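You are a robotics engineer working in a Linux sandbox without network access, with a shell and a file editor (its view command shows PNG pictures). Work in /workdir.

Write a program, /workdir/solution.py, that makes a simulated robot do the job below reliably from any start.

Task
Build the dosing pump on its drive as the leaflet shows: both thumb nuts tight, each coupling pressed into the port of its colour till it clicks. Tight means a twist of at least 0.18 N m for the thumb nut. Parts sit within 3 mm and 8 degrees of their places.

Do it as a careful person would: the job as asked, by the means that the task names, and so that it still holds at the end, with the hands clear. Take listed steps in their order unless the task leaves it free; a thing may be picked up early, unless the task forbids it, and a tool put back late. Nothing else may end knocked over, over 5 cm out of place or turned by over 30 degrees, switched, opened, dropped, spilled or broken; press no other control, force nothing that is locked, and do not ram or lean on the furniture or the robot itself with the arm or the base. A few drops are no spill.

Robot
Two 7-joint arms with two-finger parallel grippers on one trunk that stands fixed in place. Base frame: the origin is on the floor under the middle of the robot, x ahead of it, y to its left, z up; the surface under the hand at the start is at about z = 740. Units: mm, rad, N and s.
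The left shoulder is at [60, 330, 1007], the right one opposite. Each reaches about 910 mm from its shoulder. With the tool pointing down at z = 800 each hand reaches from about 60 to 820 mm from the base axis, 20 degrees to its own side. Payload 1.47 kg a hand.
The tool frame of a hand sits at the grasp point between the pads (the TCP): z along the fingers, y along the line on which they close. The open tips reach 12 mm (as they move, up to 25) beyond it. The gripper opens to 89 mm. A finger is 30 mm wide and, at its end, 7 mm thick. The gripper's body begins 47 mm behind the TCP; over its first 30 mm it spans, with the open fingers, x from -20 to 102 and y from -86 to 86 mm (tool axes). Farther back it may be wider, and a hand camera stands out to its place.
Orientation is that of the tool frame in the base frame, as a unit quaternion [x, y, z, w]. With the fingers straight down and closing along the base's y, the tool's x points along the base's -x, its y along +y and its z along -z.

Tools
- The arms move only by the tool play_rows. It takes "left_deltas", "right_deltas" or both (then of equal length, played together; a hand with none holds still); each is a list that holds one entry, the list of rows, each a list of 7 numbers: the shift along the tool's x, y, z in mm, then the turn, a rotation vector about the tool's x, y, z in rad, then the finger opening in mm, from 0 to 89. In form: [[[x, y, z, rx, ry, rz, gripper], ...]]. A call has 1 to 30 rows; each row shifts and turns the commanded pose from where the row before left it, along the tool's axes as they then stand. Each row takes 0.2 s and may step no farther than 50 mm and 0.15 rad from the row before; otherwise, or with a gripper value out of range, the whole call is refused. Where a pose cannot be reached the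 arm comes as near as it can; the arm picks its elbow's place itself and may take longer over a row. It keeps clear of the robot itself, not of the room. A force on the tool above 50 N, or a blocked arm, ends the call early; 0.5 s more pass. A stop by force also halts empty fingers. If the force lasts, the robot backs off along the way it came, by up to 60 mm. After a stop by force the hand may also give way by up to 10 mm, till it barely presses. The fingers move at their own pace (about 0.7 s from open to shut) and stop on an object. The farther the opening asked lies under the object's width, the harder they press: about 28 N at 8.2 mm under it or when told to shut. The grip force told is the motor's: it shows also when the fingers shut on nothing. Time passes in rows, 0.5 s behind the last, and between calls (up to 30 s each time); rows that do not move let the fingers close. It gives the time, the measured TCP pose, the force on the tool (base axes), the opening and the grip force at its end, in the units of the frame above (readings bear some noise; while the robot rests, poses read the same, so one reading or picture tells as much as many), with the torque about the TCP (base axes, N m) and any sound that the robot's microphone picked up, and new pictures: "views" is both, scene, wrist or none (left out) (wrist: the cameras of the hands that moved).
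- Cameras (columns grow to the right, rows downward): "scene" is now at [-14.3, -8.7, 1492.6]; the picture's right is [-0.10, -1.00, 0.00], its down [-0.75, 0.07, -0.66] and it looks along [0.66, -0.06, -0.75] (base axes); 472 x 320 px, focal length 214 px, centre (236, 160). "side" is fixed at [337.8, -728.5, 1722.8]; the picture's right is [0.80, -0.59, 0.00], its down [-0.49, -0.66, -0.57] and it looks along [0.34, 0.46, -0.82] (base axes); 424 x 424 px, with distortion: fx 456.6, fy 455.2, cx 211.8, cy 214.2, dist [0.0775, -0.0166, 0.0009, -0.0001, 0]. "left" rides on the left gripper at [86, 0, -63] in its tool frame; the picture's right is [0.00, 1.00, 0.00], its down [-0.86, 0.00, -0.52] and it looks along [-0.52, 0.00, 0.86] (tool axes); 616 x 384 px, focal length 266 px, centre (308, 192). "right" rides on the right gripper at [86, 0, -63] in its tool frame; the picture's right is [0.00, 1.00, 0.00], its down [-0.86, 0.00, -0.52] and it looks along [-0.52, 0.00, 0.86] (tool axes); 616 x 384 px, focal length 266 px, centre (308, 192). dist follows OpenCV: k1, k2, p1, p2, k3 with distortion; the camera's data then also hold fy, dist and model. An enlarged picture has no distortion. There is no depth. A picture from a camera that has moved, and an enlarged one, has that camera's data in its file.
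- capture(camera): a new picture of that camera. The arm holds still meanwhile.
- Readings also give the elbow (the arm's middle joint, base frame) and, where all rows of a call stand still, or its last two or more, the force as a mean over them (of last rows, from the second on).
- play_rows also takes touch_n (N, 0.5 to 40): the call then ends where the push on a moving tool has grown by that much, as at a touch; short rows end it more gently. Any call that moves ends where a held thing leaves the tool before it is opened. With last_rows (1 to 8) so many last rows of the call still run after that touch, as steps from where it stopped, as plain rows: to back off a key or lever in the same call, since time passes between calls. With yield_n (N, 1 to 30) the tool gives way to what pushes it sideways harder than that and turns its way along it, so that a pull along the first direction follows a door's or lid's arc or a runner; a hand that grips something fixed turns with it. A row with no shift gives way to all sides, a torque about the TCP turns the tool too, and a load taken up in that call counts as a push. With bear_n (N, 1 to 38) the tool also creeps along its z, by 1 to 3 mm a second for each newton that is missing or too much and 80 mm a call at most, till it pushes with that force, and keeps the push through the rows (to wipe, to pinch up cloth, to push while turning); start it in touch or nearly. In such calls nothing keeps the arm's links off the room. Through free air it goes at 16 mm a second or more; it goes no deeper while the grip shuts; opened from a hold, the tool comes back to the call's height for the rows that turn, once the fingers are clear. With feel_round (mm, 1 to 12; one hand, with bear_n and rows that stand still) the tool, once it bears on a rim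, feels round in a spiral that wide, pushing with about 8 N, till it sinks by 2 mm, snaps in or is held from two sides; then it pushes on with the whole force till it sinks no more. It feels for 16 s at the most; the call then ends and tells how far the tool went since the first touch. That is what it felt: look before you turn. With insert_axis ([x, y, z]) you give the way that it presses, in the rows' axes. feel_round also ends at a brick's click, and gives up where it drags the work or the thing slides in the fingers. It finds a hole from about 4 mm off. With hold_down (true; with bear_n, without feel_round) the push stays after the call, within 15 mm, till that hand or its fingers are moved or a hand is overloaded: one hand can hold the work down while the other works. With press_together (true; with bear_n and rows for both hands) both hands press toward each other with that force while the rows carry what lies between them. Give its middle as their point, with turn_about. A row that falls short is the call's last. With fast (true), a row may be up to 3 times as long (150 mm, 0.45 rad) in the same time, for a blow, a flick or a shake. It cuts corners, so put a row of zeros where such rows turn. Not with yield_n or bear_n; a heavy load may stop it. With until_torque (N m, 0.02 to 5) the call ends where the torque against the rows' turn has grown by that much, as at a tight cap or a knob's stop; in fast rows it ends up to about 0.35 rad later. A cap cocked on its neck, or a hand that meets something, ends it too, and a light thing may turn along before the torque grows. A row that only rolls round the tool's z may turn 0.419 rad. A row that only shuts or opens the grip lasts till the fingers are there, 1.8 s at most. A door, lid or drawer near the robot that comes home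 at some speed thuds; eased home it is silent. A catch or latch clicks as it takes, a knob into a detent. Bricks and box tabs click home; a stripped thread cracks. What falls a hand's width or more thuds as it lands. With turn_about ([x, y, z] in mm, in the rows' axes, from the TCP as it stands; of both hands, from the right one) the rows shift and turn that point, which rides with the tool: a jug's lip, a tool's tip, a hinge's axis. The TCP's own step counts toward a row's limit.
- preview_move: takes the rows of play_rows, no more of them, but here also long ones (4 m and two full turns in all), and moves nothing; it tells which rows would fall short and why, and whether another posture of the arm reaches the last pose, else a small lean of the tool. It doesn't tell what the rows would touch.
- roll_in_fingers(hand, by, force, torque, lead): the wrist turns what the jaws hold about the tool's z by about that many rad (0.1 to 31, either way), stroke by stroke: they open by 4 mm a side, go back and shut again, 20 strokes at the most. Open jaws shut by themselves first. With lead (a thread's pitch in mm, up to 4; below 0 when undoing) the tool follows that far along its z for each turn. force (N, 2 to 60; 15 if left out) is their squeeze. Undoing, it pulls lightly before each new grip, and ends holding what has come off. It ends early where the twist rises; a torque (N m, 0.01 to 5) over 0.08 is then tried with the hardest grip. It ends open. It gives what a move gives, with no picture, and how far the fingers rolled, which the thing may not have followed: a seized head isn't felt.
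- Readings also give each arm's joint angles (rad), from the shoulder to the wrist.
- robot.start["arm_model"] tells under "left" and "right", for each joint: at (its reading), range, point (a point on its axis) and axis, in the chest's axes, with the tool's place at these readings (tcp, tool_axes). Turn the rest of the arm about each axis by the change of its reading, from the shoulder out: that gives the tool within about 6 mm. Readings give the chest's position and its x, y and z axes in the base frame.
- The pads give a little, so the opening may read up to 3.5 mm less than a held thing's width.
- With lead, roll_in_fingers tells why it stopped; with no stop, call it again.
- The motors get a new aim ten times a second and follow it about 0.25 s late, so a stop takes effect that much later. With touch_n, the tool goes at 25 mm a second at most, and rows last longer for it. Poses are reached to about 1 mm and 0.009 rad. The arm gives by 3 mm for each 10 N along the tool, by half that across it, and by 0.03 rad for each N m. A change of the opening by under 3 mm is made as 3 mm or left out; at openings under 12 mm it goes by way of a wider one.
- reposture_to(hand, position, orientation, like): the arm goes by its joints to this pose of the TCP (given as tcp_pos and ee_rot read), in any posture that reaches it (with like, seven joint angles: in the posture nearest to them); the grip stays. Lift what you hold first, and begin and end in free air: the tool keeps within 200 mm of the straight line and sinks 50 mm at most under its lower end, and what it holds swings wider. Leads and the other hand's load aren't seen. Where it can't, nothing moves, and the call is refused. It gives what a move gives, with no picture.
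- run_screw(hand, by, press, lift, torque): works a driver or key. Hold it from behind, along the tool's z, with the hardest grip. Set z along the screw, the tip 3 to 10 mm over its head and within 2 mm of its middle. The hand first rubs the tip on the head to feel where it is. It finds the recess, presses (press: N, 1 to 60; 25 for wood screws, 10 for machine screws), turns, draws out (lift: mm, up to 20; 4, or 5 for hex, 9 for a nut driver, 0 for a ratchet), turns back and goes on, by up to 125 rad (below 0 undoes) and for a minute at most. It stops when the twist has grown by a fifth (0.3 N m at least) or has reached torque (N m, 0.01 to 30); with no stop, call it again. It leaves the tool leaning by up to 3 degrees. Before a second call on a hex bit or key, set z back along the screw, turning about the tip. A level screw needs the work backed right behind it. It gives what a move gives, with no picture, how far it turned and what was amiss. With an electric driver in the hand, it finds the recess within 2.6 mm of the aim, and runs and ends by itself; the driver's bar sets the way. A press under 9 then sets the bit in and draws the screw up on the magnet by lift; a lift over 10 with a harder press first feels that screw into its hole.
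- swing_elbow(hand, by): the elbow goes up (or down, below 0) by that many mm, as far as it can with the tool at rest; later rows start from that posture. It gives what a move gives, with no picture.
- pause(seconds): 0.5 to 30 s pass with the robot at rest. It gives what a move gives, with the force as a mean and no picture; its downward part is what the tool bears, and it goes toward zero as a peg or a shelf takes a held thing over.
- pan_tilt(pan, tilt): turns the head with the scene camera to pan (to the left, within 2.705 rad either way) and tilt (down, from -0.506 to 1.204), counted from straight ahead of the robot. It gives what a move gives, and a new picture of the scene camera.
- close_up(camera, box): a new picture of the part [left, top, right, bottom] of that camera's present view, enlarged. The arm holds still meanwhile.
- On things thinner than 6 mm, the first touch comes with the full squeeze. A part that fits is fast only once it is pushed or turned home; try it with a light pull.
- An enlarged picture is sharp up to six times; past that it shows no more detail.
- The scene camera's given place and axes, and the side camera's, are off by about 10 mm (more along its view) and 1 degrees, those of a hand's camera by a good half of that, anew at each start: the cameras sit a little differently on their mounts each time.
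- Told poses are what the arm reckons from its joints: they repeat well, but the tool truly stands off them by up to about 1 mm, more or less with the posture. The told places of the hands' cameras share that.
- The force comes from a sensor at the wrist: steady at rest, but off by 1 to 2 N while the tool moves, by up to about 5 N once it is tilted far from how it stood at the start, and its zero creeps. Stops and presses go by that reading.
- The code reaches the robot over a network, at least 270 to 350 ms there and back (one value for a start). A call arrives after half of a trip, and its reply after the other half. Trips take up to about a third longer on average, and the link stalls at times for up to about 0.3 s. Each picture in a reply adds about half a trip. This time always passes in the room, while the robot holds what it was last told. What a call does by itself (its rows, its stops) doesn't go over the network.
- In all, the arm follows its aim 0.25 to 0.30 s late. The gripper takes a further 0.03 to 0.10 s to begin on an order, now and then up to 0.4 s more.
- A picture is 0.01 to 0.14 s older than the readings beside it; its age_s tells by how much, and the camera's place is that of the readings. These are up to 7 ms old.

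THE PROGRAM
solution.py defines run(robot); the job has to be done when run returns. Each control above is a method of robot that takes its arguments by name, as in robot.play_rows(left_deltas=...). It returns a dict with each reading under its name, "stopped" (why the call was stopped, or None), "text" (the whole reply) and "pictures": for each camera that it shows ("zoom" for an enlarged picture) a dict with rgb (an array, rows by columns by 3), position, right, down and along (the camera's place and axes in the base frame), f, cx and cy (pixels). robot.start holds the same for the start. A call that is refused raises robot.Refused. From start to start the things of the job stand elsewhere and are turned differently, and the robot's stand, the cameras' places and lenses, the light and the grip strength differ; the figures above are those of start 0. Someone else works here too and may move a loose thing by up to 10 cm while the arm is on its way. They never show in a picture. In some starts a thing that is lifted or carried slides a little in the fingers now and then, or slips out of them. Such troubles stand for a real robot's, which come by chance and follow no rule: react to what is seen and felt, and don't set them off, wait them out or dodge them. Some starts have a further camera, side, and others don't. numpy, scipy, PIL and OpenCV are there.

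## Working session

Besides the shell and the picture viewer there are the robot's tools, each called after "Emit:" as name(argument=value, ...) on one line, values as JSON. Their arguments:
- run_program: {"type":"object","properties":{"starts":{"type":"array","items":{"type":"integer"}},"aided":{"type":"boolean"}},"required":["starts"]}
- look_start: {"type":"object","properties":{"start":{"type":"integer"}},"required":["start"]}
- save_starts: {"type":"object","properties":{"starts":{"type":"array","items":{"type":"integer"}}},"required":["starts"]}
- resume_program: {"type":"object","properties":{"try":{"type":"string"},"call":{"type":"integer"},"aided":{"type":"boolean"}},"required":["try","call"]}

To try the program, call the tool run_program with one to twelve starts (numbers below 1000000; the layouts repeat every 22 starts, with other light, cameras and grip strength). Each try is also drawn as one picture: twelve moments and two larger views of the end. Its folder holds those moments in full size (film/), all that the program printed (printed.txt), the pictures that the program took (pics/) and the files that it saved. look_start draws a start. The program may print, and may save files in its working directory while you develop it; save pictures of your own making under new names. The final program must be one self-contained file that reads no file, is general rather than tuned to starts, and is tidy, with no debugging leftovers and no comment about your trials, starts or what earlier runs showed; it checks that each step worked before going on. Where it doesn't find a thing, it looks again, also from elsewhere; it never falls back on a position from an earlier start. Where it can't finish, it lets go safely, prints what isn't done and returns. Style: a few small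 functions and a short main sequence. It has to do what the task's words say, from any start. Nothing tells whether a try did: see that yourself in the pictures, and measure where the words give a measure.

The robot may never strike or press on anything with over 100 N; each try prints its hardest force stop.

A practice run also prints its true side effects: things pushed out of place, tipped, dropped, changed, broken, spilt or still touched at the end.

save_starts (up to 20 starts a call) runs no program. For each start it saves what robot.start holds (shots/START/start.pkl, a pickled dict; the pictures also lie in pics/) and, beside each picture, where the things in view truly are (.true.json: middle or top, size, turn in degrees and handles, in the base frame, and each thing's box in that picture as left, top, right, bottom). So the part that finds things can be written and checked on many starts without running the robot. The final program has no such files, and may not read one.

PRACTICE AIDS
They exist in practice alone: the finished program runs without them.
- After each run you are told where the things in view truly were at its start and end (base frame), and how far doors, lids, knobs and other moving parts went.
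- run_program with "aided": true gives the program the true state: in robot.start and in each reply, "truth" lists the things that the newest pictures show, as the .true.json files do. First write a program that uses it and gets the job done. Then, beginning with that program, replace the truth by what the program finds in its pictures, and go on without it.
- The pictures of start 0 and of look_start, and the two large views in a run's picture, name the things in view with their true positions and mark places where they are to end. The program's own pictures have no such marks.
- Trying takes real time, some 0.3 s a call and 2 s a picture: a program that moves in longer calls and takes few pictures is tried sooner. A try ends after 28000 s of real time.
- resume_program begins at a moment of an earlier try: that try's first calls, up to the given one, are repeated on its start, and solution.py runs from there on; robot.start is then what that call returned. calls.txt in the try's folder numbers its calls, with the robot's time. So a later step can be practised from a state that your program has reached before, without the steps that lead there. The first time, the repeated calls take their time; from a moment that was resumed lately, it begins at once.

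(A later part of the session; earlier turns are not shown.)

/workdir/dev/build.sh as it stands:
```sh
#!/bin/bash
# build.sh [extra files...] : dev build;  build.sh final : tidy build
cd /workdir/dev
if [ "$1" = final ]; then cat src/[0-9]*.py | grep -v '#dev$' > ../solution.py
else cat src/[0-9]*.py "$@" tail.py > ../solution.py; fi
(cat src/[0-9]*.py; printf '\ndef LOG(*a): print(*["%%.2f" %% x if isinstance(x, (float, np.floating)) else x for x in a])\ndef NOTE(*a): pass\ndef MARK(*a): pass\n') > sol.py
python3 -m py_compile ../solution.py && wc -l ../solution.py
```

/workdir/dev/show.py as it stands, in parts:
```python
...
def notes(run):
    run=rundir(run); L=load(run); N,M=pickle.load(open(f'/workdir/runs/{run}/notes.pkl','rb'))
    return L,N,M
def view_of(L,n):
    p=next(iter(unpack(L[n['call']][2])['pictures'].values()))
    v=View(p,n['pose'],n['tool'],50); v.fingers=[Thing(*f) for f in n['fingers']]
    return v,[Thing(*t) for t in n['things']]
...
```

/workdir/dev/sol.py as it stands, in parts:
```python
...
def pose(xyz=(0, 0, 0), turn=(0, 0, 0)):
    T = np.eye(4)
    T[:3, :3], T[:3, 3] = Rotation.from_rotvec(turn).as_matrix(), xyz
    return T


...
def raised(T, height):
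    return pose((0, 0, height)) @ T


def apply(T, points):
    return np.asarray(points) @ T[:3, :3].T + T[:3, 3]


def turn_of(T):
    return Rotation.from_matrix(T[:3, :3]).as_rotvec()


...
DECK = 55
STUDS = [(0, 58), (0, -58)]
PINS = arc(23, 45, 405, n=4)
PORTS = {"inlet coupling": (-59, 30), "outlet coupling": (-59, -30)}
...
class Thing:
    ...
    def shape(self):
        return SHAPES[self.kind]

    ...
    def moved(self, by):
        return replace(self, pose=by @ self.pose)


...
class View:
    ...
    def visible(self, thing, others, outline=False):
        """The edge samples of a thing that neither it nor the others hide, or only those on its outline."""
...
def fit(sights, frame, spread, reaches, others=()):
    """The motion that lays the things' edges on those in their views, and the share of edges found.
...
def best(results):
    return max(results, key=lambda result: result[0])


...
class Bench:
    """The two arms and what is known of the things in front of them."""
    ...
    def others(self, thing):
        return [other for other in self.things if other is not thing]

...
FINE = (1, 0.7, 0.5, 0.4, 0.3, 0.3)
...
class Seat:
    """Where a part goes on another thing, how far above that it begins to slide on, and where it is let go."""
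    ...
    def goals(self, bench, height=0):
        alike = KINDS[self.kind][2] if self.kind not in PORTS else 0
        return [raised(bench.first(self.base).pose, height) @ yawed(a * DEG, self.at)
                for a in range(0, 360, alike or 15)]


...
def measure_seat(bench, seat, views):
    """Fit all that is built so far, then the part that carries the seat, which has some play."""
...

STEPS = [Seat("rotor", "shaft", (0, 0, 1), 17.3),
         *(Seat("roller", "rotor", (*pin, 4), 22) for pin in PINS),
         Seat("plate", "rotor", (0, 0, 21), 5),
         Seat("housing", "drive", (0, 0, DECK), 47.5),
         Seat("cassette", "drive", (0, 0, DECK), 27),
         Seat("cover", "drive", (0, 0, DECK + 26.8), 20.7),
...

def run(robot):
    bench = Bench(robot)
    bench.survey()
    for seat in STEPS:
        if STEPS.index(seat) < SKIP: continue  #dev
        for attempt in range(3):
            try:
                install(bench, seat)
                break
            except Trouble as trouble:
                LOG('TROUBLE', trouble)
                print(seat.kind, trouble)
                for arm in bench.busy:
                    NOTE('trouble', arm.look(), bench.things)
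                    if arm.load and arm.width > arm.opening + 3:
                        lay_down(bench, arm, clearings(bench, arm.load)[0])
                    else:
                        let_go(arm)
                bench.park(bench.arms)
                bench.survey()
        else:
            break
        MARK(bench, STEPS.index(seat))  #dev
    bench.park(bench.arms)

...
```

View /tmp/s.png

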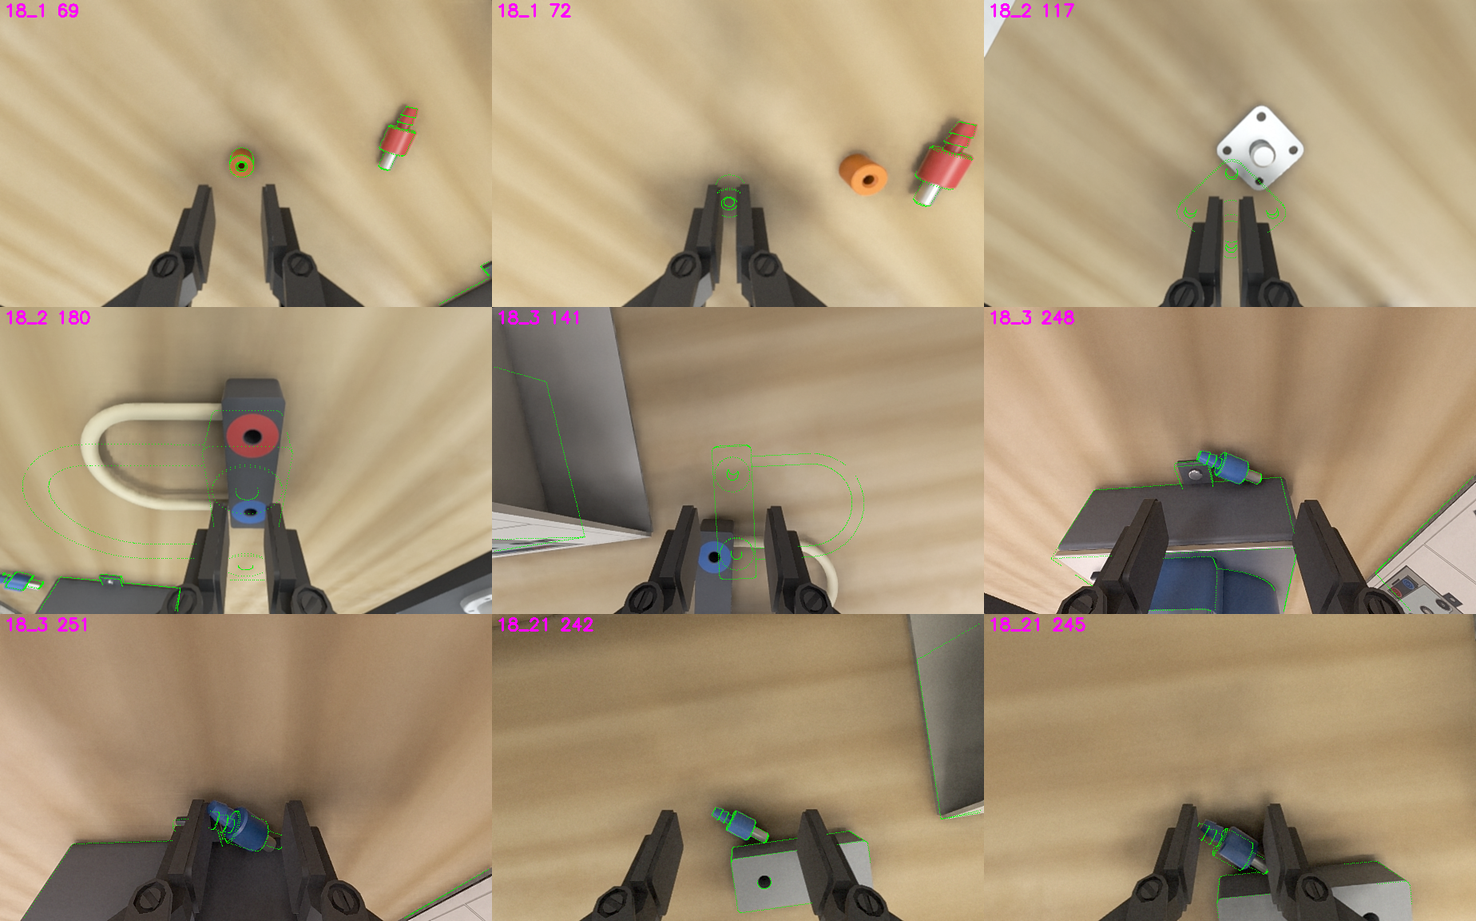

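```bash
cd /workdir; grep -h 'seat shaft' runs/01[3-8]*/dev.txt | cut -c1-100; cat > dev/t_inspect.py <<'E'
import sys; sys.path.insert(0,'/workdir/dev')
from show import *
import sol
sol.LOG=lambda *a:None
class B(Bench):
    def __init__(s,things): s.things=things
def height_of(view,part,others,entry):
    sights=[(view,part)]
    def refit(start):
        motion,found=fit([(view,part.moved(start))],pose(part.middle),(.4,.4,2,1e-3,1e-3,1e-3 if part.round else .03),(1.5,*FINE),others)
        return found,motion@start
    return best(refit(pose((0,0,h))) for h in np.arange(0,entry+3,3))
for run in sys.argv[1:]:
    L,N,M=notes(run)
    if run==sys.argv[1]: print([k for k in L[[n for n in N if n['tag']=='after'][0]['call']][2]])
    A=[n for n in N if n['tag']=='after']; out=[]
    for k,n in enumerate(A):
        v,things=view_of(L,n); seat=STEPS[k]; prev=[t for t in (M[k-1]['things'] if k else [])]
        b=B(things); g=seat.goals(b)[0]
        part=min((t for t in things if t.kind==seat.kind and t.on),key=lambda t:norm(t.pose[:2,3]-g[:2,3]))
        b.things=b.others(part); rest=list(b.things)
        for t in things:
            if t.on and t.kind not in('drive','rotor','leaflet','roller','plate'): t.pose=raised(t.pose,1)
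        b.things=things
        class H(Bench):
            def __init__(s): s.things=things
            def group(s,kind): return [t for t in Bench.group(B(rest),kind)]
        measure_seat(H(),seat,[v])
        goal=min(seat.goals(b),key=lambda G:norm(turn_of(inv(G)@part.pose))); part.pose=goal
        f,m=height_of(v,part,rest,seat.entry)
        vis=part.shape.lengths[v.visible(part,rest)].sum()
        s=f"{seat.kind[:3]} {f:.2f} {(apply(m,part.middle)-part.middle)[2]:.1f} ({vis:.0f})"
        if k+1<len(STEPS):
            nx=STEPS[k+1]; p=Thing(nx.kind,nx.goals(b)[0]); f,m=height_of(v,p,things,nx.entry); s+=f" [{f:.2f} {p.shape.lengths[v.visible(p,things)].sum():.0f}]"
        out.append(s)
    print(run,' | '.join(out),flush=True)
E
cd dev; python3 - <<'E'
s=open('src/6_job.py').read()
a=s.index('STEPS = ['); b=s.index('def run(')
s=s[:a]+'''STEPS = [Seat("rotor", "shaft", (0, 0, 0), 18),
         *(Seat("roller", "rotor", (*pin, 4), 22) for pin in PINS),
         Seat("plate", "rotor", (0, 0, 21), 5),
         Seat("housing", "drive", (0, 0, DECK), 47.5),
         Seat("cassette", "drive", (0, 0, DECK), 27),
         Seat("cover", "drive", (0, 0, DECK + 27), 20.5),
         *(Seat("nut", "drive", (*stud, DECK + 32), 15.5, 6) for stud in STUDS),
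         *(Seat(kind, "cassette", (*port, 24), 14, 5) for kind, port in PORTS.items())]


'''+s[b:]
open('src/6_job.py','w').write(s)
E
./build.sh; cd ..; export OMP_NUM_THREADS=1; python3 dev/t_inspect.py 18_0 18_2 18_11 > /tmp/a.txt 2>&1 & python3 dev/t_inspect.py 18_1 18_3 18_21 > /tmp/b.txt 2>&1; wait; cat /tmp/a.txt; tail -n +2 /tmp/b.txt
```

```text
[41]   seat shaft 0.18 [-0.   -0.04 -0.01] [ 0.   -0.    1.22]
[41]   seat shaft 0.14 [0.07 0.13 0.01] [-0.    0.   -5.45]
[44]   seat shaft 0.03 [-0.    0.03  0.01] [-0.   -0.   -0.44]
[41]   seat shaft 0.14 [-0.02 -0.02  0.  ] [ 0.   -0.    1.45]
[41]   seat shaft 0.00 [0. 0. 0.] [0. 0. 0.]
[41]   seat shaft 0.00 [0. 0. 0.] [0. 0. 0.]
[41]   seat shaft 0.00 [0. 0. 0.] [0. 0. 0.]
[40]   seat shaft 0.00 [0. 0. 0.] [0. 0. 0.]
[40]   seat shaft 0.00 [0. 0. 0.] [0. 0. 0.]
1191 ../solution.py
['stopped', 'text', '1.24 times; it has an f, cx and cy of its own', 'pictures']
18_0 rot 0.56 -0.2 (668) [0.09 172] | rol 0.47 -0.4 (183) [0.07 204] | rol 0.49 -0.5 (182) [0.06 204] | rol 0.34 2.0 (208) [0.06 45] | rol 0.38 -0.4 (198) [0.12 290] | pla 0.48 1.2 (452) [0.08 833] | hou 0.49 -1.1 (814) [0.14 639] | cas 0.62 -0.0 (872) [0.18 710] | cov 0.44 0.8 (706) [0.03 153] | nut 0.42 -0.7 (150) [0.13 64] | nut 0.39 -1.1 (151) [0.04 54] | inl 0.11 11.6 (210) [0.09 227] | out 0.28 5.1 (223)
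18_2 rot 0.49 -0.8 (688) [0.08 188] | rol 0.43 -0.3 (190) [0.04 203] | rol 0.50 -0.2 (180) [0.05 202] | rol 0.10 -0.9 (162) [0.06 36] | rol 0.36 0.9 (205) [0.08 218] | pla 0.44 1.5 (466) [0.08 758] | hou 0.67 -1.1 (837) [0.14 651] | cas 0.61 0.2 (800) [0.12 801] | cov 0.55 -0.5 (623) [0.09 158] | nut 0.36 3.6 (150) [0.00 0] | nut 0.41 -1.1 (147) [0.10 24] | inl 0.24 5.3 (224) [0.07 220] | out 0.30 5.4 (224)
18_11 rot 0.65 0.5 (698) [0.10 169] | rol 0.51 -0.5 (182) [0.06 205] | rol 0.51 -0.4 (188) [0.06 205] | rol 0.51 -0.5 (189) [0.20 85] | rol 0.47 -0.2 (188) [0.13 242] | pla 0.53 0.7 (397) [0.09 817] | hou 0.70 -0.5 (734) [0.11 508] | cas 0.67 -0.3 (814) [0.11 752] | cov 0.59 -0.3 (675) [0.13 148] | nut 0.41 -0.5 (149) [0.00 0] | nut 0.07 -0.4 (130) [0.00 0] | inl 0.19 11.5 (194) [0.07 227] | out 0.27 5.9 (212)
18_1 rot 0.49 -0.8 (693) [0.09 204] | rol 0.49 -0.3 (195) [0.06 204] | rol 0.38 0.7 (187) [0.10 200] | rol 0.44 -0.4 (189) [0.15 70] | rol 0.34 1.0 (194) [0.12 219] | pla 0.51 1.1 (415) [0.09 818] | hou 0.61 -0.8 (872) [0.12 707] | cas 0.58 0.1 (791) [0.08 768] | cov 0.43 0.1 (718) [0.04 152] | nut 0.37 -0.7 (152) [0.00 0] | nut 0.39 -0.3 (152) [0.25 132] | inl 0.21 4.5 (212) [0.09 227] | out 0.24 4.7 (209)
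18_3 rot 0.53 -0.5 (682) [0.08 190] | rol 0.52 -0.5 (192) [0.06 204] | rol 0.52 0.2 (177) [0.07 198] | rol 0.48 0.2 (205) [0.18 54] | rol 0.48 0.2 (202) [0.16 214] | pla 0.49 -0.1 (423) [0.06 812] | hou 0.67 -0.1 (764) [0.13 656] | cas 0.71 -0.0 (885) [0.22 762] | cov 0.53 0.7 (721) [0.23 71] | nut 0.26 2.7 (152) [0.00 0] | nut 0.43 -1.0 (146) [0.12 17] | inl 0.29 4.3 (224) [0.08 205] | out 0.23 3.9 (221)
18_21 rot 0.65 0.1 (683) [0.09 151] | rol 0.57 0.1 (177) [0.07 202] | rol 0.54 -0.4 (201) [0.15 93] | rol 0.49 0.1 (188) [0.14 58] | rol 0.51 0.9 (189) [0.13 441] | pla 0.60 0.4 (438) [0.06 831] | hou 0.71 0.2 (804) [0.11 693] | cas 0.70 0.1 (801) [0.15 780] | cov 0.51 -0.1 (703) [0.21 75] | nut 0.42 -1.2 (147) [0.00 0] | nut 0.09 15.2 (131) [0.15 133] | inl 0.12 11.2 (201) [0.06 218] | out 0.44 5.1 (223)
```

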